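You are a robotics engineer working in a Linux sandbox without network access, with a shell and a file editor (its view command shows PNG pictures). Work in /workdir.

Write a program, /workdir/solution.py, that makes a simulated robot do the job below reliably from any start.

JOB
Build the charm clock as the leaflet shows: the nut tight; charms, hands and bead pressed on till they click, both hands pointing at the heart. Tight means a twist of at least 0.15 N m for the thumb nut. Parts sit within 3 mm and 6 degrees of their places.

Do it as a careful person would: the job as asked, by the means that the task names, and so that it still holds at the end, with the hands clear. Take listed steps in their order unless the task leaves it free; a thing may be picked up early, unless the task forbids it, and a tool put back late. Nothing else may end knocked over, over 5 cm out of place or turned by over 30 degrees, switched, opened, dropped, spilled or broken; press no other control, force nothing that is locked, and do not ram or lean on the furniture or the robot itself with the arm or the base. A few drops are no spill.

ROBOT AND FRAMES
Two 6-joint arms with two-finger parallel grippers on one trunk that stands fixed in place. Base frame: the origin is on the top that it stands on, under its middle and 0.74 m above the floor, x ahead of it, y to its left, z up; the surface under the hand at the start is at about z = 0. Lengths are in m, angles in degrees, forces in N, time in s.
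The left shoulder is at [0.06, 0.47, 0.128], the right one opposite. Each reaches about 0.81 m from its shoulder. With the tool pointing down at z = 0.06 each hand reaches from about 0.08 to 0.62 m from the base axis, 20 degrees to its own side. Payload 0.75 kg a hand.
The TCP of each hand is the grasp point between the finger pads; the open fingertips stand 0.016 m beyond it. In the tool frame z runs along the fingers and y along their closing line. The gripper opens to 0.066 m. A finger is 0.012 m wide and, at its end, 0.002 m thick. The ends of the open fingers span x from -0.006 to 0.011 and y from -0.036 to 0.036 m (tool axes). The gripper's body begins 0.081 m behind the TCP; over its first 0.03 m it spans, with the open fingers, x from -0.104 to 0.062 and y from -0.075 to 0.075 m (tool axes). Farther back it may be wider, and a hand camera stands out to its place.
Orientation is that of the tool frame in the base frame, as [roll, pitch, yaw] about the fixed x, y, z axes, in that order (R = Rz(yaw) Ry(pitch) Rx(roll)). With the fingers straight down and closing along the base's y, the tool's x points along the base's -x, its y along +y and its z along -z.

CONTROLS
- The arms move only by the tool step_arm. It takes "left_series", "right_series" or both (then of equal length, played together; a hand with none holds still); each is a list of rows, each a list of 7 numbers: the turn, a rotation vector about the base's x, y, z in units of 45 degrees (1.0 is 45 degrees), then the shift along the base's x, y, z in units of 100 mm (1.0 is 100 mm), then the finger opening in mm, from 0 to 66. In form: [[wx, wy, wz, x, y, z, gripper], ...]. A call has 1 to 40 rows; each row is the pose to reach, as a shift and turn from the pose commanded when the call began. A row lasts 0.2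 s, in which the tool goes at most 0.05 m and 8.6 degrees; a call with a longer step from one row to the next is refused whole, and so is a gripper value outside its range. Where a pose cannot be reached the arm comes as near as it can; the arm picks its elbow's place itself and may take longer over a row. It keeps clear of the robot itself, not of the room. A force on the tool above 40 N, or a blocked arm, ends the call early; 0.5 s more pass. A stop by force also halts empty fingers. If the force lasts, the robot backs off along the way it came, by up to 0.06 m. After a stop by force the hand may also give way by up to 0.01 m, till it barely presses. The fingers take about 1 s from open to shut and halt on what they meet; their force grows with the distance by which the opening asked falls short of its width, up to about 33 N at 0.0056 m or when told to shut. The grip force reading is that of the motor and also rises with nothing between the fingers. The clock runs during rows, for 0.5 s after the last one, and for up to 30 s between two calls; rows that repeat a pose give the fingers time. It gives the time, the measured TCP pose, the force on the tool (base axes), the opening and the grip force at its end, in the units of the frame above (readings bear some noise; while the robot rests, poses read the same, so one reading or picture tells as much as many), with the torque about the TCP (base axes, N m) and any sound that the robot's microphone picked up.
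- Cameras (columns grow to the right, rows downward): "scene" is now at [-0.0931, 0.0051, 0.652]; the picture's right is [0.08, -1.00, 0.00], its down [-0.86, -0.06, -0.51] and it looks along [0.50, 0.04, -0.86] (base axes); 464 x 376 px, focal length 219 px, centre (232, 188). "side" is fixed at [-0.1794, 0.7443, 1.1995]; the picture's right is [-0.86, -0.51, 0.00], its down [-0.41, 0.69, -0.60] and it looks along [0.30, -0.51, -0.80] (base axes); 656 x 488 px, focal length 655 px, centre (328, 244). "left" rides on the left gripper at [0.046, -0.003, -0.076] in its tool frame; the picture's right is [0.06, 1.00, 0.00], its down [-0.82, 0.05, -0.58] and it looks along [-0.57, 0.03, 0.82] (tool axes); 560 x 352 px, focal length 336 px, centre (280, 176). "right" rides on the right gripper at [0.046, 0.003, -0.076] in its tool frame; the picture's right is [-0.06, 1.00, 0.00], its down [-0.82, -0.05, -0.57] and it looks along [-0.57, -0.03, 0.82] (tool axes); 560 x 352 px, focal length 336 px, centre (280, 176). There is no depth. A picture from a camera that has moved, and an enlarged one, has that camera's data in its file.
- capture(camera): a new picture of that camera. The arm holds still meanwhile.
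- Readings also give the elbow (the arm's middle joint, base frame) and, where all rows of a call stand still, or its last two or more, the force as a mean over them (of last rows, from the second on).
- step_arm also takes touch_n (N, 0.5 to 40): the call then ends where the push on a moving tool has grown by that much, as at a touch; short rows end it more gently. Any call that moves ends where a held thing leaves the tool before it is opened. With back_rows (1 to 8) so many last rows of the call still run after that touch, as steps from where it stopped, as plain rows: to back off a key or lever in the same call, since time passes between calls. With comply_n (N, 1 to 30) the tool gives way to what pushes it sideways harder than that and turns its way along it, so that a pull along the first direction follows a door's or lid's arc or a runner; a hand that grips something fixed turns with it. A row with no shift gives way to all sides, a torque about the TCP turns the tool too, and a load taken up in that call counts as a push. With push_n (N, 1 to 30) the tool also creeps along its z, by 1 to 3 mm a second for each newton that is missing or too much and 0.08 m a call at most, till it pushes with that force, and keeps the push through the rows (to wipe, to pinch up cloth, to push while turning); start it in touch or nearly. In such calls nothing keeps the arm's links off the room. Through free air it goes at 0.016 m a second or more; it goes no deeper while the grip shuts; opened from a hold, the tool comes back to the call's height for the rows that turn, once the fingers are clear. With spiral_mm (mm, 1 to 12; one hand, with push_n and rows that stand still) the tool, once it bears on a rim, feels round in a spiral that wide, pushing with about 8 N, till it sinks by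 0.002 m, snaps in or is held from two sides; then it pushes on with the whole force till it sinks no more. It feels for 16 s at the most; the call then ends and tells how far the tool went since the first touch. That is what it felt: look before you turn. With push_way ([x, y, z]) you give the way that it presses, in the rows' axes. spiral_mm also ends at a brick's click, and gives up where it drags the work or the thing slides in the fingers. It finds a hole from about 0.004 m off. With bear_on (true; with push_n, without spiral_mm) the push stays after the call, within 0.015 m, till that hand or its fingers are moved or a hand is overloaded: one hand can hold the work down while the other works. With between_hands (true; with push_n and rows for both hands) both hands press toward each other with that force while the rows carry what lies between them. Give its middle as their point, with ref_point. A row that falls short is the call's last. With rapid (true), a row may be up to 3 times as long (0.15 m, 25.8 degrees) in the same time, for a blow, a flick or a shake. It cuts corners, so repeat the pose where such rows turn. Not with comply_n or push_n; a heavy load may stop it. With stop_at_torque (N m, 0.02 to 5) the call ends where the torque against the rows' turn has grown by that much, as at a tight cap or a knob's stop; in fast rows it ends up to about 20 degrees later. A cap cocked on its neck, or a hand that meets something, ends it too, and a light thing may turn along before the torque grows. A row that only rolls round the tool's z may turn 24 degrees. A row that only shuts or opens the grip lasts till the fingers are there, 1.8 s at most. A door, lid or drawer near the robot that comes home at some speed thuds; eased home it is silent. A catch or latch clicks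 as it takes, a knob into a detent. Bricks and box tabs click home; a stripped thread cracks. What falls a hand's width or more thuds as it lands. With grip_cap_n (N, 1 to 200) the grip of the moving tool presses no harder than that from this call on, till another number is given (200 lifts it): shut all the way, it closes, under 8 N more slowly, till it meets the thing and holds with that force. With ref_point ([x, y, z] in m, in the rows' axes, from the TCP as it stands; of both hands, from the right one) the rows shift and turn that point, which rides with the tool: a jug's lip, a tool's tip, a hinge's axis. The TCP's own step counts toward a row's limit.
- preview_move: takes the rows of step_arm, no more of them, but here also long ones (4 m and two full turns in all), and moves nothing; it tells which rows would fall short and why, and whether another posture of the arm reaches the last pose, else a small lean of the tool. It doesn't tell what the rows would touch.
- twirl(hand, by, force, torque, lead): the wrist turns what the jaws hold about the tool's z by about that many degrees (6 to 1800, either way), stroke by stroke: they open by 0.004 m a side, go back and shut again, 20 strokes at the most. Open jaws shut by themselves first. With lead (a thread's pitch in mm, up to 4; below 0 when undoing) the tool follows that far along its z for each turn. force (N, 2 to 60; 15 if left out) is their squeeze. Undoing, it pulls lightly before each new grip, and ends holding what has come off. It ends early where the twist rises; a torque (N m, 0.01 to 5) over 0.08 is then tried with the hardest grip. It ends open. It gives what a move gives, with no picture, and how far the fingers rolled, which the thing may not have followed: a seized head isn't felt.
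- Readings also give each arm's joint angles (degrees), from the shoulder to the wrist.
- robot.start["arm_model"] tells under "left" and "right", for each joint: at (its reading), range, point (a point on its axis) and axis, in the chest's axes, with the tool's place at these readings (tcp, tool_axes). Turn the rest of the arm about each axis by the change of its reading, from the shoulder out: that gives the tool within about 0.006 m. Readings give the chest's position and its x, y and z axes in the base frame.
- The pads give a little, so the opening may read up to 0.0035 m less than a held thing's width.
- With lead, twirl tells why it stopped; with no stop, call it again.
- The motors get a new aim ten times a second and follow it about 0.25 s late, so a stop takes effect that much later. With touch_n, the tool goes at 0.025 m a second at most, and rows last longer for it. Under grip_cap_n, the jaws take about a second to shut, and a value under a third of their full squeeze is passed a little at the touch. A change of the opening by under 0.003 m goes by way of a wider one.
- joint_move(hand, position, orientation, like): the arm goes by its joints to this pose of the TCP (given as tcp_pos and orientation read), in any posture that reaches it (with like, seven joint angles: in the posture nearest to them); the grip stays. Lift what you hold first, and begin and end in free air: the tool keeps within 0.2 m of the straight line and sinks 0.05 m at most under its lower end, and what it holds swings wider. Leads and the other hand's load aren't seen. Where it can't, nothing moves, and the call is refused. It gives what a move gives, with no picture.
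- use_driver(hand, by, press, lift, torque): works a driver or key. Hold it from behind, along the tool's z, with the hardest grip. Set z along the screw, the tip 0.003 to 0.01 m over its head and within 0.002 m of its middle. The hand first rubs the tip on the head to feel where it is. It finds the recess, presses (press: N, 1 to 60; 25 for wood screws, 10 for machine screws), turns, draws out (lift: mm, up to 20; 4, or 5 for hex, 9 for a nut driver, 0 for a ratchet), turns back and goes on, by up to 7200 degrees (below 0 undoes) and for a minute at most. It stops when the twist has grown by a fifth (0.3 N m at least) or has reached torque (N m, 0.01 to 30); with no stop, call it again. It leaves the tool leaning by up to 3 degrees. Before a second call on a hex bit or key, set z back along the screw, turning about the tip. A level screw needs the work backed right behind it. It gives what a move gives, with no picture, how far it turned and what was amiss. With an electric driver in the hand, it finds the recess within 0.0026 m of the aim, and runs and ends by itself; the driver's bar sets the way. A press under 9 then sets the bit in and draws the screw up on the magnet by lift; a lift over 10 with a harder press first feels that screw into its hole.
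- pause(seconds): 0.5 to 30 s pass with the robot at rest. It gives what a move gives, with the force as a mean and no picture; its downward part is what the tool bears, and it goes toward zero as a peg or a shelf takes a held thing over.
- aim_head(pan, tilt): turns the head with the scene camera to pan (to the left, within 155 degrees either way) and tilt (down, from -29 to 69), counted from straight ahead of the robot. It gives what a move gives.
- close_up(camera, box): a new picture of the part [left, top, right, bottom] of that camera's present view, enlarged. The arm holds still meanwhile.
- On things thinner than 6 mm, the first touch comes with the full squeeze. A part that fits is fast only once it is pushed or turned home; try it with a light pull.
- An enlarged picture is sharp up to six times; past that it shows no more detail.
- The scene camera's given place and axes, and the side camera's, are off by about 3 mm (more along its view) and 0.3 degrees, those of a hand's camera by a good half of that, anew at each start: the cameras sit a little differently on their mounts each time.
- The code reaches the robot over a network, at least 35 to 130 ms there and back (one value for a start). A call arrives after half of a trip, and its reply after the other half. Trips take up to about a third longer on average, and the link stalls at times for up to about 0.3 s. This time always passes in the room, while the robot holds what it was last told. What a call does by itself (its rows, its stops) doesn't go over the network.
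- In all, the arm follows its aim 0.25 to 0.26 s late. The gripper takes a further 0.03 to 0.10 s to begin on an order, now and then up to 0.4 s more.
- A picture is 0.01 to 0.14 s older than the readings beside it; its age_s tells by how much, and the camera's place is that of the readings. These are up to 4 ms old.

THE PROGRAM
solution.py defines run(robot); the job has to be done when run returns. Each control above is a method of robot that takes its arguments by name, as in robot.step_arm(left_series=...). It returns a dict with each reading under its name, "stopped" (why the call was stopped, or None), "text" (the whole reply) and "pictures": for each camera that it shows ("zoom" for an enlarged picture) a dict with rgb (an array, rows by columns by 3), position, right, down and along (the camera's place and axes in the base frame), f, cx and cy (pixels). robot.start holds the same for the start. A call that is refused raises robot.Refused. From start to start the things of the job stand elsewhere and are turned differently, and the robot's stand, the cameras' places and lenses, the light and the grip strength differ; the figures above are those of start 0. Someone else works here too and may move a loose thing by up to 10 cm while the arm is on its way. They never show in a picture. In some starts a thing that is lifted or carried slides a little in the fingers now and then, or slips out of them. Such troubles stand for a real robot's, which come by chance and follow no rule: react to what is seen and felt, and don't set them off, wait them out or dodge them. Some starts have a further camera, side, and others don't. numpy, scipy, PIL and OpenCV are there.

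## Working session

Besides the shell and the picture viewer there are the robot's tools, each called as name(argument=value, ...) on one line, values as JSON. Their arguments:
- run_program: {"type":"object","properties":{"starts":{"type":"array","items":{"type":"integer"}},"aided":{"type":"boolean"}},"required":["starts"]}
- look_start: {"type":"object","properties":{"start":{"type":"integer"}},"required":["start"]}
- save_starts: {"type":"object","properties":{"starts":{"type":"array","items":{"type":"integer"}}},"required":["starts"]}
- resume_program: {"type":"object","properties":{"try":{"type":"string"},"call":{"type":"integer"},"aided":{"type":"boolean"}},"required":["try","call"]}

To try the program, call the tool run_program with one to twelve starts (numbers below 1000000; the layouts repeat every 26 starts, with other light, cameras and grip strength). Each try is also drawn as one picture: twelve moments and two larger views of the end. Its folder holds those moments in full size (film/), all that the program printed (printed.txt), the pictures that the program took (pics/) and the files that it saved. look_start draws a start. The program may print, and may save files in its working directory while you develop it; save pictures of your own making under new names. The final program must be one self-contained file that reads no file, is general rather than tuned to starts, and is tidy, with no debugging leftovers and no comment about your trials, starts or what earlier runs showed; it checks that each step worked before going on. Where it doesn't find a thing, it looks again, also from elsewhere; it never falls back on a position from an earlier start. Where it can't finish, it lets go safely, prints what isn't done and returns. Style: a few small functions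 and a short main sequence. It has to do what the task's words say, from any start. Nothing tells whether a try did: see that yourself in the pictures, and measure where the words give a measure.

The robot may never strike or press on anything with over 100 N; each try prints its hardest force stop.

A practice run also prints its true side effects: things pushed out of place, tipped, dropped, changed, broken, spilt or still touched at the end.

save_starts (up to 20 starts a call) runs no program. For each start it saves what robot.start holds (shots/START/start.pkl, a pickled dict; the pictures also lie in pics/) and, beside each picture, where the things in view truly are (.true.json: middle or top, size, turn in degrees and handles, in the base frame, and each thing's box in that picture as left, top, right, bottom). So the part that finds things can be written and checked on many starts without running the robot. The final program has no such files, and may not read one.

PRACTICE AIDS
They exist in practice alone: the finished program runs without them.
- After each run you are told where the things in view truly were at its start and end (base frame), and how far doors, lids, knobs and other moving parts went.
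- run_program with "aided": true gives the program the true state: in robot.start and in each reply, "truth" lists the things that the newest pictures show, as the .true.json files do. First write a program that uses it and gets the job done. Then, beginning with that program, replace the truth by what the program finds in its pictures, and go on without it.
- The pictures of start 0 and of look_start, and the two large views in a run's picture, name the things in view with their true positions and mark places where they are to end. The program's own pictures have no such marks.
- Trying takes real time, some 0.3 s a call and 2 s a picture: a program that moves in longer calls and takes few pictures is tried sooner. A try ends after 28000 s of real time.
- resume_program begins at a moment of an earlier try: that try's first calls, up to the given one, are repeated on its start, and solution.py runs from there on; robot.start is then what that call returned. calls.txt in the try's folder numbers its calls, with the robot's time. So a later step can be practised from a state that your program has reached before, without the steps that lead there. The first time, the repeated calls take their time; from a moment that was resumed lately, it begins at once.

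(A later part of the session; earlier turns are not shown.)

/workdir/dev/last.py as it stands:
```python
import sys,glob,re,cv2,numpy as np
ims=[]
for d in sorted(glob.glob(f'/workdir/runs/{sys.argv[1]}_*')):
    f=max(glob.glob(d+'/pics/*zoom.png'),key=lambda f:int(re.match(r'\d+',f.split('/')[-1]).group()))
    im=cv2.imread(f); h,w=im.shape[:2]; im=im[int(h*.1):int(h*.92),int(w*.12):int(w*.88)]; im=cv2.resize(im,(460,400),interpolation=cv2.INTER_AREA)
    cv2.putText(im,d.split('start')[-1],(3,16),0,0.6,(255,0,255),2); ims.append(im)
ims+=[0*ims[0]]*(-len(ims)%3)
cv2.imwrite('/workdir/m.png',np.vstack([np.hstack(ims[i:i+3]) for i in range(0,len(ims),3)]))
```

```bash
cd /workdir && cmp solution.py dev/clock.py && echo same; sed -n 1,40p solution.py; echo ...; grep -nE "open\(|pickle|imwrite|imread|np\.(save|load)|truth|sys\.|os\.|sleep|print\(" solution.py; echo ---; grep -niE "#.*(trial|start [0-9]|earlier|run [0-9]|debug|todo|hack)|\"\"\".*(trial|start [0-9]|earlier run|debug)" solution.py; echo ---; grep -n "#" solution.py | grep -v -- "-----" | cut -c1-150
```

```text
same
"""Builds the charm clock: dial, thumb nut, twelve charms, two hands and the bead.

The head camera finds the parts roughly. The hand cameras then fit 3D models to
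the outlines of the part and of the clock, and the arm corrects until they agree.
Lengths are in m and angles in degrees; poses are 4 x 4 matrices in the base frame.
"""
import collections
import contextlib
import functools
from dataclasses import dataclass, replace

import cv2
import numpy as np
from scipy.spatial import KDTree
from scipy.spatial.transform import Rotation

MM = 0.001
UP = np.array([0.0, 0.0, 1.0])


class Trouble(Exception):
    """A step did not work."""


FAILURES = (Trouble, ValueError, cv2.error)  # A picture that makes no sense may also upset the arithmetic.


# ---------------------------------------------------------------- poses

def pose(rotation=np.eye(3), position=(0, 0, 0)):
    T = np.eye(4)
    T[:3, :3], T[:3, 3] = rotation, position
    return T


def turn(degrees):
    return Rotation.from_rotvec(degrees, degrees=True).as_matrix()


def turn_of(R):
...
1889:            print(f"{step.name}: {trouble}")
1920:    print("Not done: " + ", ".join(left) if left else "The clock is built.")
---
---
25:FAILURES = (Trouble, ValueError, cv2.error)  # A picture that makes no sense may also upset the arithmetic.
110:        # The edges run round each ring and from ring to ring; each lies between two faces.
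184:# Each model has its origin at the bottom of its hole or axis, and its x toward twelve o'clock.
215:# How much a pixel looks like each colour, from its shares of red, green and blue
216:# and its brightness. Each rises by about 1 from the surroundings to the thing.
422:# For each kind: its colour, radius and height (mm), and the turn after which it looks the same.
432:# The sides, as bearings in a part's own frame, on which it stands on edge; and its pitch where it lies on its head.
437:NUT_OVER = pose(turn([0, 180, 0]), 9 * MM * UP)  # The nut looks the same either way up.
878:# For each kind: the headings at which the fingers hold it well, and the outline (mm) that they close on.
886:STEEP = 143.5  # A tool whose z is turned further than this from upward keeps its body clear of the table.
1024:# The leaflet's steps in their order: each part and its place on the clock.
1031:# Where the head camera looks for parts, and where a hand camera does on its own side.
```

run_program(starts=[1083,1086,1087,1088,1089,1090,1091,1092,1093,1094,1095,1096])

```text
start 1083: the program ran to its end; ended at 633 s after 704 calls; force stops 0; side effects: none; picture: runs/070_start1083/film.png
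truly, at the start (base frame, m): clock case middle [0.366, -0.048, 0.037], turned -88.0 degrees; clock dial middle [0.391, 0.29, 0.024], turned -115.0 degrees; thumb nut middle [0.189, 0.231, 0.005], turned -48.0 degrees; flower charm middle [0.148, -0.127, 0.006], turned 136.0 degrees; star charm middle [0.359, -0.317, 0.006], turned -59.0 degrees; flower charm middle [0.082, -0.255, 0.006], turned 160.0 degrees; heart charm middle [0.257, -0.244, 0.006], turned 28.0 degrees; flower charm middle [0.371, -0.255, 0.006], turned 2.0 degrees; flower charm middle [0.231, -0.122, 0.006], turned -88.0 degrees; star charm middle [0.18, -0.244, 0.006], turned 84.0 degrees; flower charm middle [0.209, -0.439, 0.006], turned -174.0 degrees; flower charm middle [0.407, -0.197, 0.006], turned 143.0 degrees; star charm middle [0.437, -0.259, 0.006], turned -162.0 degrees; flower charm middle [0.49, -0.33, 0.006], turned -129.0 degrees; flower charm middle [0.418, -0.374, 0.006], turned 76.0 degrees; hour hand middle [0.239, 0.108, 0.005], turned -37.0 degrees
truly, at the end (base frame, m): clock case middle [0.361, -0.058, 0.037], turned -86.0 degrees; clock dial middle [0.361, -0.059, 0.032], turned -85.0 degrees; thumb nut middle [0.361, -0.058, 0.044], turned -43.0 degrees; flower charm middle [0.294, -0.026, 0.036], turned 131.0 degrees; star charm middle [0.289, -0.065, 0.036], turned -13.0 degrees; flower charm middle [0.403, -0.119, 0.036], turned 131.0 degrees; heart charm middle [0.435, -0.052, 0.036], turned -84.0 degrees; flower charm middle [0.319, 0.003, 0.036], turned 60.0 degrees; flower charm middle [0.33, -0.126, 0.036], turned -85.0 degrees; star charm middle [0.369, -0.131, 0.036], turned 59.0 degrees; flower charm middle [0.422, -0.015, 0.036], turned 131.0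 degrees; flower charm middle [0.392, 0.009, 0.036], turned 131.0 degrees; star charm middle [0.354, 0.015, 0.036], turned -157.0 degrees; flower charm middle [0.429, -0.091, 0.036], turned -85.0 degrees; flower charm middle [0.3, -0.1, 0.036], turned 132.0 degrees; hour hand middle [0.38, -0.057, 0.055], turned -85.0 degrees
The clock is built.

start 1086: the program ran to its end; ended at 652 s after 694 calls; force stops 0; side effects: none; picture: runs/070_start1086/film.png
truly, at the start (base frame, m): clock case middle [0.395, -0.015, 0.037], turned -91.0 degrees; clock dial middle [0.314, 0.274, 0.022], turned 122.0 degrees; thumb nut middle [0.47, 0.358, 0.005], turned 85.0 degrees; flower charm middle [0.245, -0.223, 0.006], turned 105.0 degrees; star charm middle [0.19, -0.19, 0.006], turned -53.0 degrees; flower charm middle [0.146, -0.302, 0.006], turned 58.0 degrees; heart charm middle [0.289, -0.311, 0.006], turned 91.0 degrees; flower charm middle [0.361, -0.176, 0.006], turned -12.0 degrees; flower charm middle [0.242, -0.128, 0.006], turned 55.0 degrees; star charm middle [0.334, -0.333, 0.006], turned 10.0 degrees; flower charm middle [0.22, -0.305, 0.006], turned 176.0 degrees; flower charm middle [0.45, -0.158, 0.006], turned -143.0 degrees; star charm middle [0.4, -0.268, 0.006], turned 167.0 degrees; flower charm middle [0.514, -0.201, 0.006], turned -138.0 degrees; flower charm middle [0.523, -0.279, 0.006], turned -4.0 degrees; hour hand middle [0.257, 0.086, 0.005], turned 29.0 degrees
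truly, at the end (base frame, m): clock case middle [0.388, -0.031, 0.037], turned -82.0 degrees; clock dial middle [0.387, -0.031, 0.032], turned -81.0 degrees; thumb nut middle [0.388, -0.031, 0.044], turned 14.0 degrees; flower charm middle [0.36, -0.1, 0.036], turned 135.0 degrees; star charm middle [0.399, -0.106, 0.036], turned -82.0 degrees; flower charm middle [0.33, -0.077, 0.036], turned 63.0 degrees; heart charm middle [0.46, -0.02, 0.036], turned -81.0 degrees; flower charm middle [0.435, -0.089, 0.036], turned -8.0 degrees; flower charm middle [0.457, -0.057, 0.036], turned 65.0 degrees; star charm middle [0.377, 0.043, 0.036], turned 64.0 degrees; flower charm middle [0.34, 0.026, 0.036], turned -153.0 degrees; flower charm middle [0.317, -0.005, 0.036], turned -153.0 degrees; star charm middle [0.313, -0.044, 0.036], turned -153.0 degrees; flower charm middle [0.414, 0.037, 0.036], turned -80.0 degrees; flower charm middle [0.446, 0.015, 0.036], turned -9.0 degrees; hour hand middle [0.407, -0.028, 0.055], turned -81.0 degrees
heart at 12: the heart slipped out
minute hand: the minute hand is not where it was
The clock is built.

start 1087: the program ran to its end; ended at 813 s after 888 calls; force stops 0; side effects: none; picture: runs/070_start1087/film.png
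truly, at the start (base frame, m): clock case middle [0.199, 0.022, 0.037], turned 62.0 degrees; clock dial middle [0.483, 0.37, 0.018], turned 35.0 degrees; thumb nut middle [0.252, -0.243, 0.005], turned 104.0 degrees; flower charm middle [0.262, -0.18, 0.006], turned 111.0 degrees; star charm middle [0.294, -0.338, 0.006], turned 52.0 degrees; flower charm middle [0.192, -0.294, 0.006], turned 170.0 degrees; heart charm middle [0.418, -0.363, 0.006], turned 25.0 degrees; flower charm middle [0.403, -0.113, 0.006], turned -78.0 degrees; flower charm middle [0.331, -0.263, 0.006], turned -12.0 degrees; star charm middle [0.351, -0.347, 0.006], turned 4.0 degrees; flower charm middle [0.387, -0.422, 0.006], turned 8.0 degrees; flower charm middle [0.467, -0.188, 0.006], turned -81.0 degrees; star charm middle [0.411, -0.207, 0.006], turned 170.0 degrees; flower charm middle [0.408, -0.261, 0.006], turned -138.0 degrees; flower charm middle [0.463, -0.48, 0.006], turned 151.0 degrees; hour hand middle [0.225, 0.208, 0.005], turned 28.0 degrees
truly, at the end (base frame, m): clock case middle [0.197, 0.012, 0.037], turned 57.0 degrees; clock dial middle [0.197, 0.013, 0.032], turned 57.0 degrees; thumb nut middle [0.197, 0.012, 0.044], turned 111.0 degrees; flower charm middle [0.163, 0.079, 0.036], turned 129.0 degrees; star charm middle [0.155, -0.048, 0.036], turned 129.0 degrees; flower charm middle [0.2, 0.086, 0.036], turned -159.0 degrees; heart charm middle [0.135, 0.053, 0.036], turned 57.0 degrees; flower charm middle [0.271, 0.008, 0.036], turned -87.0 degrees; flower charm middle [0.231, -0.054, 0.036], turned -16.0 degrees; star charm middle [0.259, -0.027, 0.036], turned 57.0 degrees; flower charm middle [0.193, -0.061, 0.036], turned 57.0 degrees; flower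 charm middle [0.13, -0.021, 0.036], turned -158.0 degrees; star charm middle [0.236, 0.074, 0.036], turned -159.0 degrees; flower charm middle [0.263, 0.045, 0.036], turned -86.0 degrees; flower charm middle [0.122, 0.016, 0.036], turned -160.0 degrees; hour hand middle [0.181, 0.022, 0.055], turned 57.0 degrees
blue flower at 4: the blue flower at 4 popped off again
blue flower at 10: the blue flower at 10 popped off again
minute hand: the minute hand is not where it was
The clock is built.

start 1088: the program ran to its end; ended at 643 s after 678 calls; force stops 0; side effects: none; picture: runs/070_start1088/film.png
truly, at the start (base frame, m): clock case middle [0.321, -0.059, 0.037], turned -86.0 degrees; clock dial middle [0.29, 0.363, 0.01], turned -134.0 degrees; thumb nut middle [0.361, 0.208, 0.005], turned -42.0 degrees; flower charm middle [0.137, -0.149, 0.006], turned 39.0 degrees; star charm middle [0.163, -0.204, 0.006], turned 100.0 degrees; flower charm middle [0.201, -0.351, 0.006], turned 144.0 degrees; heart charm middle [0.27, -0.437, 0.006], turned 122.0 degrees; flower charm middle [0.337, -0.249, 0.006], turned -92.0 degrees; flower charm middle [0.373, -0.313, 0.006], turned -49.0 degrees; star charm middle [0.226, -0.276, 0.006], turned 30.0 degrees; flower charm middle [0.144, -0.362, 0.006], turned 32.0 degrees; flower charm middle [0.386, -0.214, 0.006], turned -113.0 degrees; star charm middle [0.441, -0.282, 0.006], turned 96.0 degrees; flower charm middle [0.452, -0.419, 0.006], turned -160.0 degrees; flower charm middle [0.42, -0.472, 0.006], turned 20.0 degrees; hour hand middle [0.151, 0.058, 0.005], turned 21.0 degrees
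truly, at the end (base frame, m): clock case middle [0.313, -0.075, 0.037], turned -77.0 degrees; clock dial middle [0.314, -0.076, 0.032], turned -77.0 degrees; thumb nut middle [0.313, -0.075, 0.044], turned -97.0 degrees; flower charm middle [0.385, -0.097, 0.036], turned -6.0 degrees; star charm middle [0.331, -0.146, 0.036], turned 67.0 degrees; flower charm middle [0.262, -0.021, 0.036], turned 140.0 degrees; heart charm middle [0.386, -0.058, 0.036], turned -77.0 degrees; flower charm middle [0.26, -0.127, 0.036], turned -77.0 degrees; flower charm middle [0.293, -0.146, 0.036], turned -5.0 degrees; star charm middle [0.242, -0.091, 0.036], turned 67.0 degrees; flower charm middle [0.368, -0.026, 0.036], turned -77.0 degrees; flower charm middle [0.243, -0.055, 0.036], turned -78.0 degrees; star charm middle [0.296, -0.003, 0.036], turned 139.0 degrees; flower charm middle [0.335, -0.005, 0.036], turned -77.0 degrees; flower charm middle [0.365, -0.129, 0.036], turned 67.0 degrees; hour hand middle [0.332, -0.071, 0.055], turned -77.0 degrees
star at 6: the star is not where it was
The clock is built.

start 1089: the program ran to its end; ended at 678 s after 728 calls; force stops 0; side effects: none; picture: runs/070_start1089/film.png
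truly, at the start (base frame, m): clock case middle [0.406, -0.024, 0.037], turned -93.0 degrees; clock dial middle [0.182, 0.261, 0.014], turned 59.0 degrees; thumb nut middle [0.553, 0.163, 0.005], turned 0.0 degrees; flower charm middle [0.264, -0.132, 0.006], turned -145.0 degrees; star charm middle [0.263, -0.245, 0.006], turned 27.0 degrees; flower charm middle [0.171, -0.345, 0.006], turned -89.0 degrees; heart charm middle [0.252, -0.358, 0.006], turned 137.0 degrees; flower charm middle [0.37, -0.201, 0.006], turned -122.0 degrees; flower charm middle [0.378, -0.274, 0.006], turned 116.0 degrees; star charm middle [0.309, -0.35, 0.006], turned 26.0 degrees; flower charm middle [0.457, -0.453, 0.006], turned 67.0 degrees; flower charm middle [0.439, -0.193, 0.006], turned -123.0 degrees; star charm middle [0.482, -0.284, 0.006], turned 64.0 degrees; flower charm middle [0.499, -0.344, 0.006], turned 89.0 degrees; flower charm middle [0.396, -0.419, 0.006], turned -31.0 degrees; hour hand middle [0.322, 0.19, 0.005], turned 36.0 degrees
truly, at the end (base frame, m): clock case middle [0.389, -0.046, 0.037], turned -83.0 degrees; clock dial middle [0.389, -0.046, 0.032], turned -82.0 degrees; thumb nut middle [0.389, -0.046, 0.044], turned -33.0 degrees; flower charm middle [0.36, -0.115, 0.036], turned -154.0 degrees; star charm middle [0.316, -0.055, 0.036], turned 62.0 degrees; flower charm middle [0.434, -0.106, 0.036], turned -82.0 degrees; heart charm middle [0.462, -0.036, 0.036], turned -82.0 degrees; flower charm middle [0.343, 0.011, 0.036], turned -82.0 degrees; flower charm middle [0.457, -0.073, 0.036], turned 135.0 degrees; star charm middle [0.399, -0.118, 0.036], turned 62.0 degrees; flower charm middle [0.33, -0.091, 0.036], turned 132.0 degrees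; flower charm middle [0.416, 0.022, 0.036], turned -154.0 degrees; star charm middle [0.379, 0.028, 0.036], turned 62.0 degrees; flower charm middle [0.319, -0.018, 0.036], turned 134.0 degrees; flower charm middle [0.448, -0.001, 0.036], turned -10.0 degrees; hour hand middle [0.408, -0.043, 0.055], turned -83.0 degrees
pink flower at 5: the pink flower at 5 popped off again
The clock is built.

start 1090: the program ran to its end; ended at 690 s after 723 calls; force stops 0; side effects: none; picture: runs/070_start1090/film.png
truly, at the start (base frame, m): clock case middle [0.31, 0.071, 0.037], turned 88.0 degrees; clock dial middle [0.325, 0.422, 0.018], turned -59.0 degrees; thumb nut middle [0.467, 0.003, 0.005], turned -49.0 degrees; flower charm middle [0.133, -0.073, 0.006], turned 54.0 degrees; star charm middle [0.071, -0.064, 0.006], turned -14.0 degrees; flower charm middle [0.189, -0.229, 0.006], turned 7.0 degrees; heart charm middle [0.211, -0.41, 0.006], turned -17.0 degrees; flower charm middle [0.246, -0.112, 0.006], turned -78.0 degrees; flower charm middle [0.355, -0.217, 0.006], turned -30.0 degrees; star charm middle [0.412, -0.156, 0.006], turned -1.0 degrees; flower charm middle [0.32, -0.285, 0.006], turned 162.0 degrees; flower charm middle [0.271, -0.172, 0.006], turned 172.0 degrees; star charm middle [0.238, -0.237, 0.006], turned 179.0 degrees; flower charm middle [0.457, -0.276, 0.006], turned -175.0 degrees; flower charm middle [0.33, -0.394, 0.006], turned 157.0 degrees; hour hand middle [0.108, 0.184, 0.005], turned -4.0 degrees
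truly, at the end (base frame, m): clock case middle [0.304, 0.082, 0.037], turned 85.0 degrees; clock dial middle [0.304, 0.082, 0.032], turned 85.0 degrees; thumb nut middle [0.304, 0.082, 0.044], turned -72.0 degrees; flower charm middle [0.243, 0.125, 0.036], turned 85.0 degrees; star charm middle [0.312, 0.156, 0.036], turned 14.0 degrees; flower charm middle [0.372, 0.113, 0.036], turned 12.0 degrees; heart charm middle [0.23, 0.088, 0.036], turned 85.0 degrees; flower charm middle [0.273, 0.149, 0.036], turned 13.0 degrees; flower charm middle [0.262, 0.021, 0.036], turned 13.0 degrees; star charm middle [0.379, 0.075, 0.036], turned 13.0 degrees; flower charm middle [0.334, 0.015, 0.036], turned 156.0 degrees; flower charm middle [0.345, 0.142, 0.036], turned 157.0 degrees; star charm middle [0.295, 0.009, 0.036], turned 156.0 degrees; flower charm middle [0.363, 0.038, 0.036], turned -132.0 degrees; flower charm middle [0.236, 0.05, 0.036], turned -131.0 degrees; hour hand middle [0.285, 0.084, 0.055], turned 85.0 degrees
blue flower at 4: the clock is not where it was
The clock is built.

start 1091: the program ran to its end; ended at 591 s after 679 calls; force stops 0; side effects: none; picture: runs/070_start1091/film.png
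truly, at the start (base frame, m): clock case middle [0.34, -0.023, 0.037], turned -83.0 degrees; clock dial middle [0.211, 0.275, 0.013], turned -172.0 degrees; thumb nut middle [0.34, 0.121, 0.005], turned 110.0 degrees; flower charm middle [0.183, -0.129, 0.006], turned 24.0 degrees; star charm middle [0.276, -0.193, 0.006], turned 130.0 degrees; flower charm middle [0.166, -0.329, 0.006], turned -60.0 degrees; heart charm middle [0.331, -0.416, 0.006], turned -152.0 degrees; flower charm middle [0.333, -0.168, 0.006], turned -73.0 degrees; flower charm middle [0.279, -0.25, 0.006], turned -11.0 degrees; star charm middle [0.37, -0.312, 0.006], turned -13.0 degrees; flower charm middle [0.252, -0.309, 0.006], turned 56.0 degrees; flower charm middle [0.351, -0.219, 0.006], turned -14.0 degrees; star charm middle [0.436, -0.238, 0.006], turned -22.0 degrees; flower charm middle [0.32, -0.337, 0.006], turned -102.0 degrees; flower charm middle [0.476, -0.431, 0.006], turned -138.0 degrees; minute hand middle [0.321, 0.292, 0.004], turned 0.0 degrees
truly, at the end (base frame, m): clock case middle [0.333, -0.032, 0.037], turned -75.0 degrees; clock dial middle [0.333, -0.031, 0.032], turned -75.0 degrees; thumb nut middle [0.333, -0.032, 0.044], turned 90.0 degrees; flower charm middle [0.353, 0.041, 0.036], turned 70.0 degrees; star charm middle [0.351, -0.102, 0.036], turned 141.0 degrees; flower charm middle [0.281, 0.02, 0.036], turned -75.0 degrees; heart charm middle [0.405, -0.013, 0.036], turned -74.0 degrees; flower charm middle [0.385, 0.021, 0.036], turned 141.0 degrees; flower charm middle [0.315, -0.103, 0.036], turned -3.0 degrees; star charm middle [0.316, 0.04, 0.036], turned -3.0 degrees; flower charm middle [0.386, -0.083, 0.036], turned 70.0 degrees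; flower charm middle [0.263, -0.012, 0.036], turned -3.0 degrees; star charm middle [0.263, -0.05, 0.036], turned -3.0 degrees; flower charm middle [0.405, -0.052, 0.036], turned -75.0 degrees; flower charm middle [0.281, -0.084, 0.036], turned -74.0 degrees; hour hand middle [0.352, -0.027, 0.055], turned -75.0 degrees
The clock is built.

start 1092: the program ran to its end; ended at 609 s after 664 calls; force stops 0; side effects: none; picture: runs/070_start1092/film.png
truly, at the start (base frame, m): clock case middle [0.332, 0.007, 0.037], turned -88.0 degrees; clock dial middle [0.425, 0.399, 0.008], turned 109.0 degrees; thumb nut middle [0.11, 0.134, 0.005], turned 129.0 degrees; flower charm middle [0.274, -0.132, 0.006], turned -30.0 degrees; star charm middle [0.235, -0.249, 0.006], turned 113.0 degrees; flower charm middle [0.163, -0.308, 0.006], turned -154.0 degrees; heart charm middle [0.282, -0.312, 0.006], turned -57.0 degrees; flower charm middle [0.284, -0.189, 0.006], turned -45.0 degrees; flower charm middle [0.288, -0.255, 0.006], turned -20.0 degrees; star charm middle [0.364, -0.326, 0.006], turned 6.0 degrees; flower charm middle [0.29, -0.405, 0.006], turned 88.0 degrees; flower charm middle [0.344, -0.188, 0.006], turned -57.0 degrees; star charm middle [0.449, -0.269, 0.006], turned -176.0 degrees; flower charm middle [0.461, -0.342, 0.006], turned -176.0 degrees; flower charm middle [0.525, -0.309, 0.006], turned 111.0 degrees; hour hand middle [0.168, 0.091, 0.005], turned 10.0 degrees
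truly, at the end (base frame, m): clock case middle [0.331, 0.012, 0.037], turned -78.0 degrees; clock dial middle [0.331, 0.013, 0.032], turned -78.0 degrees; thumb nut middle [0.331, 0.012, 0.044], turned 137.0 degrees; flower charm middle [0.261, 0.036, 0.036], turned -6.0 degrees; star charm middle [0.344, -0.059, 0.036], turned 138.0 degrees; flower charm middle [0.379, -0.043, 0.036], turned -150.0 degrees; heart charm middle [0.403, 0.028, 0.036], turned -78.0 degrees; flower charm middle [0.282, 0.068, 0.036], turned -5.0 degrees; flower charm middle [0.402, -0.011, 0.036], turned -6.0 degrees; star charm middle [0.316, 0.087, 0.036], turned 67.0 degrees; flower charm middle [0.275, -0.036, 0.036], turned 139.0 degrees; flower charm middle [0.355, 0.083, 0.036], turned -5.0 degrees; star charm middle [0.257, -0.003, 0.036], turned -150.0 degrees; flower charm middle [0.306, -0.058, 0.036], turned -150.0 degrees; flower charm middle [0.385, 0.063, 0.036], turned 138.0 degrees; hour hand middle [0.349, 0.016, 0.055], turned -79.0 degrees
star at 3: the star is not where it was
The clock is built.

start 1093: the program ran to its end; ended at 660 s after 813 calls; force stops 0; side effects: none; picture: runs/070_start1093/film.png
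truly, at the start (base frame, m): clock case middle [0.281, 0.036, 0.037], turned -165.0 degrees; clock dial middle [0.271, 0.45, 0.016], turned 83.0 degrees; thumb nut middle [0.43, 0.196, 0.005], turned -86.0 degrees; flower charm middle [0.111, -0.054, 0.006], turned -2.0 degrees; star charm middle [0.025, -0.099, 0.006], turned 94.0 degrees; flower charm middle [0.102, -0.197, 0.006], turned 143.0 degrees; heart charm middle [0.038, -0.345, 0.006], turned -75.0 degrees; flower charm middle [0.14, -0.131, 0.006], turned -173.0 degrees; flower charm middle [0.223, -0.24, 0.006], turned -90.0 degrees; star charm middle [0.376, -0.193, 0.006], turned -11.0 degrees; flower charm middle [0.208, -0.368, 0.006], turned -98.0 degrees; flower charm middle [0.26, -0.142, 0.006], turned 0.0 degrees; star charm middle [0.285, -0.189, 0.006], turned 7.0 degrees; flower charm middle [0.281, -0.262, 0.006], turned -6.0 degrees; flower charm middle [0.374, -0.313, 0.006], turned -98.0 degrees; hour hand middle [0.15, 0.278, 0.005], turned -19.0 degrees
truly, at the end (base frame, m): clock case middle [0.278, 0.039, 0.037], turned -155.0 degrees; clock dial middle [0.278, 0.039, 0.032], turned -155.0 degrees; thumb nut middle [0.278, 0.039, 0.044], turned -106.0 degrees; flower charm middle [0.205, 0.046, 0.036], turned -10.0 degrees; star charm middle [0.212, 0.009, 0.036], turned 61.0 degrees; flower charm middle [0.235, -0.021, 0.036], turned 133.0 degrees; heart charm middle [0.309, -0.028, 0.036], turned -156.0 degrees; flower charm middle [0.32, 0.099, 0.036], turned -156.0 degrees; flower charm middle [0.272, -0.035, 0.036], turned -83.0 degrees; star charm middle [0.248, 0.106, 0.036], turned -10.0 degrees; flower charm middle [0.218, 0.081, 0.036], turned -83.0 degrees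; flower charm middle [0.285, 0.114, 0.036], turned 62.0 degrees; star charm middle [0.347, 0.07, 0.036], turned -11.0 degrees; flower charm middle [0.353, 0.032, 0.036], turned -11.0 degrees; flower charm middle [0.339, -0.004, 0.036], turned -82.0 degrees; hour hand middle [0.286, 0.022, 0.055], turned -155.0 degrees
pink flower at 8: the pink flower at 8 popped off again
The clock is built.

start 1094: the program ran to its end; ended at 629 s after 720 calls; force stops 0; side effects: none; picture: runs/070_start1094/film.png
truly, at the start (base frame, m): clock case middle [0.343, -0.039, 0.037], turned -89.0 degrees; clock dial middle [0.265, 0.302, 0.016], turned 103.0 degrees; thumb nut middle [0.244, -0.267, 0.005], turned 166.0 degrees; flower charm middle [0.059, -0.177, 0.006], turned 87.0 degrees; star charm middle [0.108, -0.229, 0.006], turned 79.0 degrees; flower charm middle [0.062, -0.339, 0.006], turned 81.0 degrees; heart charm middle [0.337, -0.509, 0.006], turned -179.0 degrees; flower charm middle [0.291, -0.218, 0.006], turned -70.0 degrees; flower charm middle [0.308, -0.314, 0.006], turned -21.0 degrees; star charm middle [0.232, -0.33, 0.006], turned -67.0 degrees; flower charm middle [0.195, -0.414, 0.006], turned -62.0 degrees; flower charm middle [0.38, -0.219, 0.006], turned 20.0 degrees; star charm middle [0.222, -0.184, 0.006], turned 118.0 degrees; flower charm middle [0.383, -0.381, 0.006], turned -141.0 degrees; flower charm middle [0.38, -0.463, 0.006], turned -85.0 degrees; hour hand middle [0.172, 0.075, 0.005], turned 16.0 degrees
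truly, at the end (base frame, m): clock case middle [0.334, -0.051, 0.037], turned -81.0 degrees; clock dial middle [0.334, -0.051, 0.032], turned -81.0 degrees; thumb nut middle [0.334, -0.051, 0.044], turned 150.0 degrees; flower charm middle [0.308, -0.119, 0.036], turned 63.0 degrees; star charm middle [0.346, -0.123, 0.036], turned 63.0 degrees; flower charm middle [0.39, -0.003, 0.036], turned 135.0 degrees; heart charm middle [0.407, -0.039, 0.036], turned -81.0 degrees; flower charm middle [0.38, -0.109, 0.036], turned -81.0 degrees; flower charm middle [0.404, -0.077, 0.036], turned -8.0 degrees; star charm middle [0.323, 0.022, 0.036], turned -8.0 degrees; flower charm middle [0.286, 0.007, 0.036], turned 136.0 degrees; flower charm middle [0.361, 0.019, 0.036], turned 63.0 degrees; star charm middle [0.26, -0.061, 0.036], turned 135.0 degrees; flower charm middle [0.265, -0.025, 0.036], turned -81.0 degrees; flower charm middle [0.277, -0.097, 0.036], turned -8.0 degrees; hour hand middle [0.353, -0.048, 0.055], turned -81.0 degrees
The clock is built.

start 1095: the program ran to its end; ended at 643 s after 647 calls; force stops 0; side effects: none; picture: runs/070_start1095/film.png
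truly, at the start (base frame, m): clock case middle [0.205, -0.023, 0.037], turned -88.0 degrees; clock dial middle [0.343, 0.289, 0.02], turned 6.0 degrees; thumb nut middle [0.111, 0.172, 0.005], turned -151.0 degrees; flower charm middle [0.178, -0.199, 0.006], turned -17.0 degrees; star charm middle [0.18, -0.258, 0.006], turned -157.0 degrees; flower charm middle [0.099, -0.242, 0.006], turned 112.0 degrees; heart charm middle [0.171, -0.396, 0.006], turned 118.0 degrees; flower charm middle [0.254, -0.183, 0.006], turned 55.0 degrees; flower charm middle [0.261, -0.25, 0.006], turned -23.0 degrees; star charm middle [0.235, -0.31, 0.006], turned 84.0 degrees; flower charm middle [0.254, -0.368, 0.006], turned -180.0 degrees; flower charm middle [0.398, -0.172, 0.006], turned 125.0 degrees; star charm middle [0.316, -0.25, 0.006], turned 166.0 degrees; flower charm middle [0.396, -0.307, 0.006], turned -155.0 degrees; flower charm middle [0.298, -0.331, 0.006], turned -85.0 degrees; hour hand middle [0.17, 0.193, 0.005], turned -8.0 degrees
truly, at the end (base frame, m): clock case middle [0.2, -0.019, 0.037], turned -93.0 degrees; clock dial middle [0.201, -0.018, 0.032], turned -94.0 degrees; thumb nut middle [0.2, -0.019, 0.044], turned -146.0 degrees; flower charm middle [0.263, -0.059, 0.036], turned -22.0 degrees; star charm middle [0.204, 0.056, 0.036], turned -165.0 degrees; flower charm middle [0.134, -0.05, 0.036], turned 122.0 degrees; heart charm middle [0.274, -0.023, 0.036], turned -93.0 degrees; flower charm middle [0.234, -0.083, 0.036], turned 52.0 degrees; flower charm middle [0.14, 0.023, 0.036], turned -21.0 degrees; star charm middle [0.126, -0.012, 0.036], turned 122.0 degrees; flower charm middle [0.266, 0.015, 0.036], turned -166.0 degrees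; flower charm middle [0.241, 0.044, 0.036], turned 122.0 degrees; star charm middle [0.195, -0.092, 0.036], turned -165.0 degrees; flower charm middle [0.16, -0.081, 0.036], turned -93.0 degrees; flower charm middle [0.168, 0.048, 0.036], turned -21.0 degrees; hour hand middle [0.219, -0.02, 0.055], turned -94.0 degrees
The clock is built.

start 1096: the program ran to its end; ended at 721 s after 723 calls; force stops 0; side effects: none; picture: runs/070_start1096/film.png
truly, at the start (base frame, m): clock case middle [0.336, 0.017, 0.037], turned -86.0 degrees; clock dial middle [0.49, 0.285, 0.024], turned 132.0 degrees; thumb nut middle [0.254, 0.157, 0.005], turned 71.0 degrees; flower charm middle [0.12, -0.207, 0.006], turned -135.0 degrees; star charm middle [0.252, -0.252, 0.006], turned 109.0 degrees; flower charm middle [0.179, -0.219, 0.006], turned 24.0 degrees; heart charm middle [0.282, -0.337, 0.006], turned 82.0 degrees; flower charm middle [0.425, -0.236, 0.006], turned -71.0 degrees; flower charm middle [0.215, -0.132, 0.006], turned -53.0 degrees; star charm middle [0.42, -0.363, 0.006], turned -65.0 degrees; flower charm middle [0.314, -0.415, 0.006], turned 156.0 degrees; flower charm middle [0.494, -0.159, 0.006], turned 8.0 degrees; star charm middle [0.303, -0.159, 0.006], turned 2.0 degrees; flower charm middle [0.363, -0.255, 0.006], turned 46.0 degrees; flower charm middle [0.482, -0.379, 0.006], turned 34.0 degrees; hour hand middle [0.273, 0.223, 0.005], turned 32.0 degrees
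truly, at the end (base frame, m): clock case middle [0.327, 0.029, 0.037], turned -75.0 degrees; clock dial middle [0.326, 0.029, 0.032], turned -75.0 degrees; thumb nut middle [0.327, 0.029, 0.044], turned 55.0 degrees; flower charm middle [0.307, -0.043, 0.036], turned -147.0 degrees; star charm middle [0.306, 0.102, 0.036], turned 141.0 degrees; flower charm middle [0.379, 0.082, 0.036], turned -2.0 degrees; heart charm middle [0.398, 0.049, 0.036], turned -75.0 degrees; flower charm middle [0.275, 0.081, 0.036], turned -2.0 degrees; flower charm middle [0.346, 0.101, 0.036], turned -3.0 degrees; star charm middle [0.256, 0.01, 0.036], turned -3.0 degrees; flower charm middle [0.274, -0.024, 0.036], turned -146.0 degrees; flower charm middle [0.255, 0.049, 0.036], turned 70.0 degrees; star charm middle [0.347, -0.042, 0.036], turned -3.0 degrees; flower charm middle [0.398, 0.012, 0.036], turned 70.0 degrees; flower charm middle [0.379, -0.022, 0.036], turned 70.0 degrees; hour hand middle [0.345, 0.034, 0.055], turned -74.0 degrees
blue flower at 7: the blue flower slipped out
The clock is built.
```

```bash
cd /workdir && python3 dev/last.py 070 && timeout 500 python3 dev/measure.py 070; ls runs/070_start1096; head -30 runs/070_start1096/calls.txt | cut -c1-200; grep -il "thud\|crack" runs/069_*/calls.txt runs/070_*/calls.txt; cat runs/070_start1096/printed.txt
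```

```text
start1083 dial 0.96 | minute yaw   0.7 (cover 0.24) | bead dz  0.1 mm (0.99)
start1086 dial 0.96 | minute yaw   0.3 (cover 0.23) | bead dz  1.3 mm (0.95)
start1087 dial 0.96 | minute yaw   0.7 (cover 0.23) | bead dz  1.9 mm (1.00)
start1088 dial 0.97 | minute yaw   0.2 (cover 0.23) | bead dz  0.3 mm (0.93)
start1089 dial 0.96 | minute yaw  -0.3 (cover 0.23) | bead dz  1.3 mm (0.98)
start1090 dial 0.97 | minute yaw  -0.9 (cover 0.22) | bead dz  1.0 mm (1.00)
start1091 dial 0.94 | minute yaw  -0.8 (cover 0.22) | bead dz  1.1 mm (0.92)
start1092 dial 0.96 | minute yaw  -1.3 (cover 0.23) | bead dz  1.0 mm (0.99)
start1093 dial 0.96 | minute yaw   0.1 (cover 0.24) | bead dz  0.4 mm (1.00)
start1094 dial 0.96 | minute yaw  -0.2 (cover 0.23) | bead dz  1.4 mm (0.99)
start1095 dial 0.94 | minute yaw  -1.6 (cover 0.23) | bead dz -0.2 mm (1.00)
start1096 dial 0.96 | minute yaw  -0.5 (cover 0.24) | bead dz  1.1 mm (0.99)
calls.txt
film
film.png
pics
printed.txt
solution.py
1 2.0 s step_arm
2 4.8 s step_arm
3 4.9 s capture
4 5.0 s capture
5 6.2 s aim_head
6 6.3 s capture
7 7.2 s capture
8 7.3 s close_up
9 7.5 s close_up
10 7.6 s capture
11 7.8 s close_up
12 8.8 s preview_move
13 8.9 s preview_move
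14 11.9 s step_arm
15 12.0 s capture
16 13.1 s step_arm
17 13.9 s step_arm
18 14.0 s capture
19 14.9 s step_arm
20 15.7 s step_arm
21 15.8 s capture
22 16.9 s step_arm
23 24.5 s step_arm
24 24.6 s close_up
25 25.6 s step_arm
26 26.4 s step_arm
27 27.4 s step_arm
28 27.5 s close_up
29 28.5 s step_arm
30 29.3 s step_arm
blue flower at 7: the blue flower slipped out
The clock is built.
```

View /workdir/m.png

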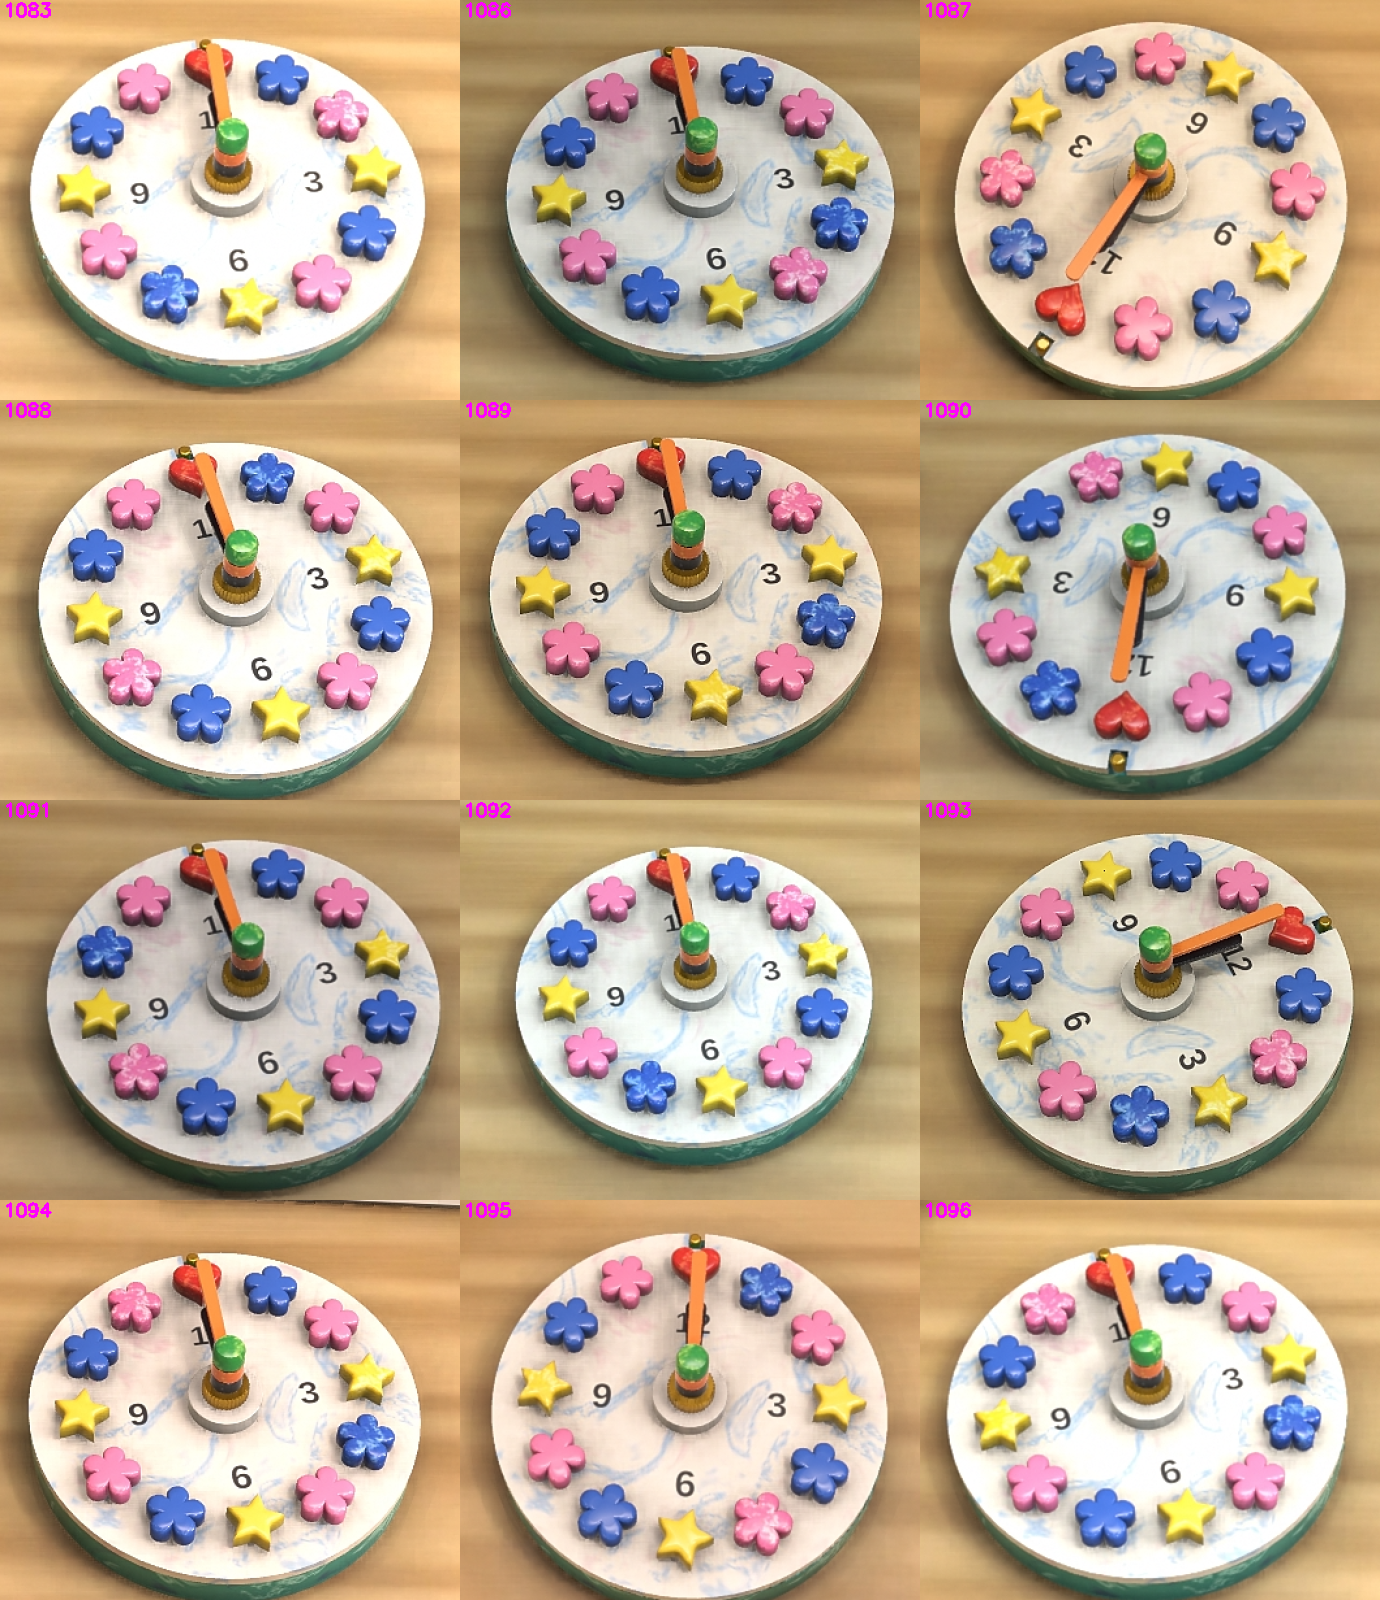

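```bash
cd /workdir && cmp solution.py runs/070_start1096/solution.py && cmp solution.py runs/069_start1071/solution.py && echo "tested file in place"; for k in "is built" "Not done" "popped off" "slipped out" "turned between" "did not click" "not where it was"; do echo "$k: $(cat runs/069_*/printed.txt runs/070_*/printed.txt | grep -c "$k") times in $(grep -l "$k" runs/069_*/printed.txt runs/070_*/printed.txt | wc -l) tries"; done
```

```text
tested file in place
is built: 24 times in 24 tries
Not done: 0 times in 0 tries
popped off: 13 times in 10 tries
slipped out: 3 times in 3 tries
turned between: 1 times in 1 tries
did not click: 1 times in 1 tries
not where it was: 12 times in 10 tries
```

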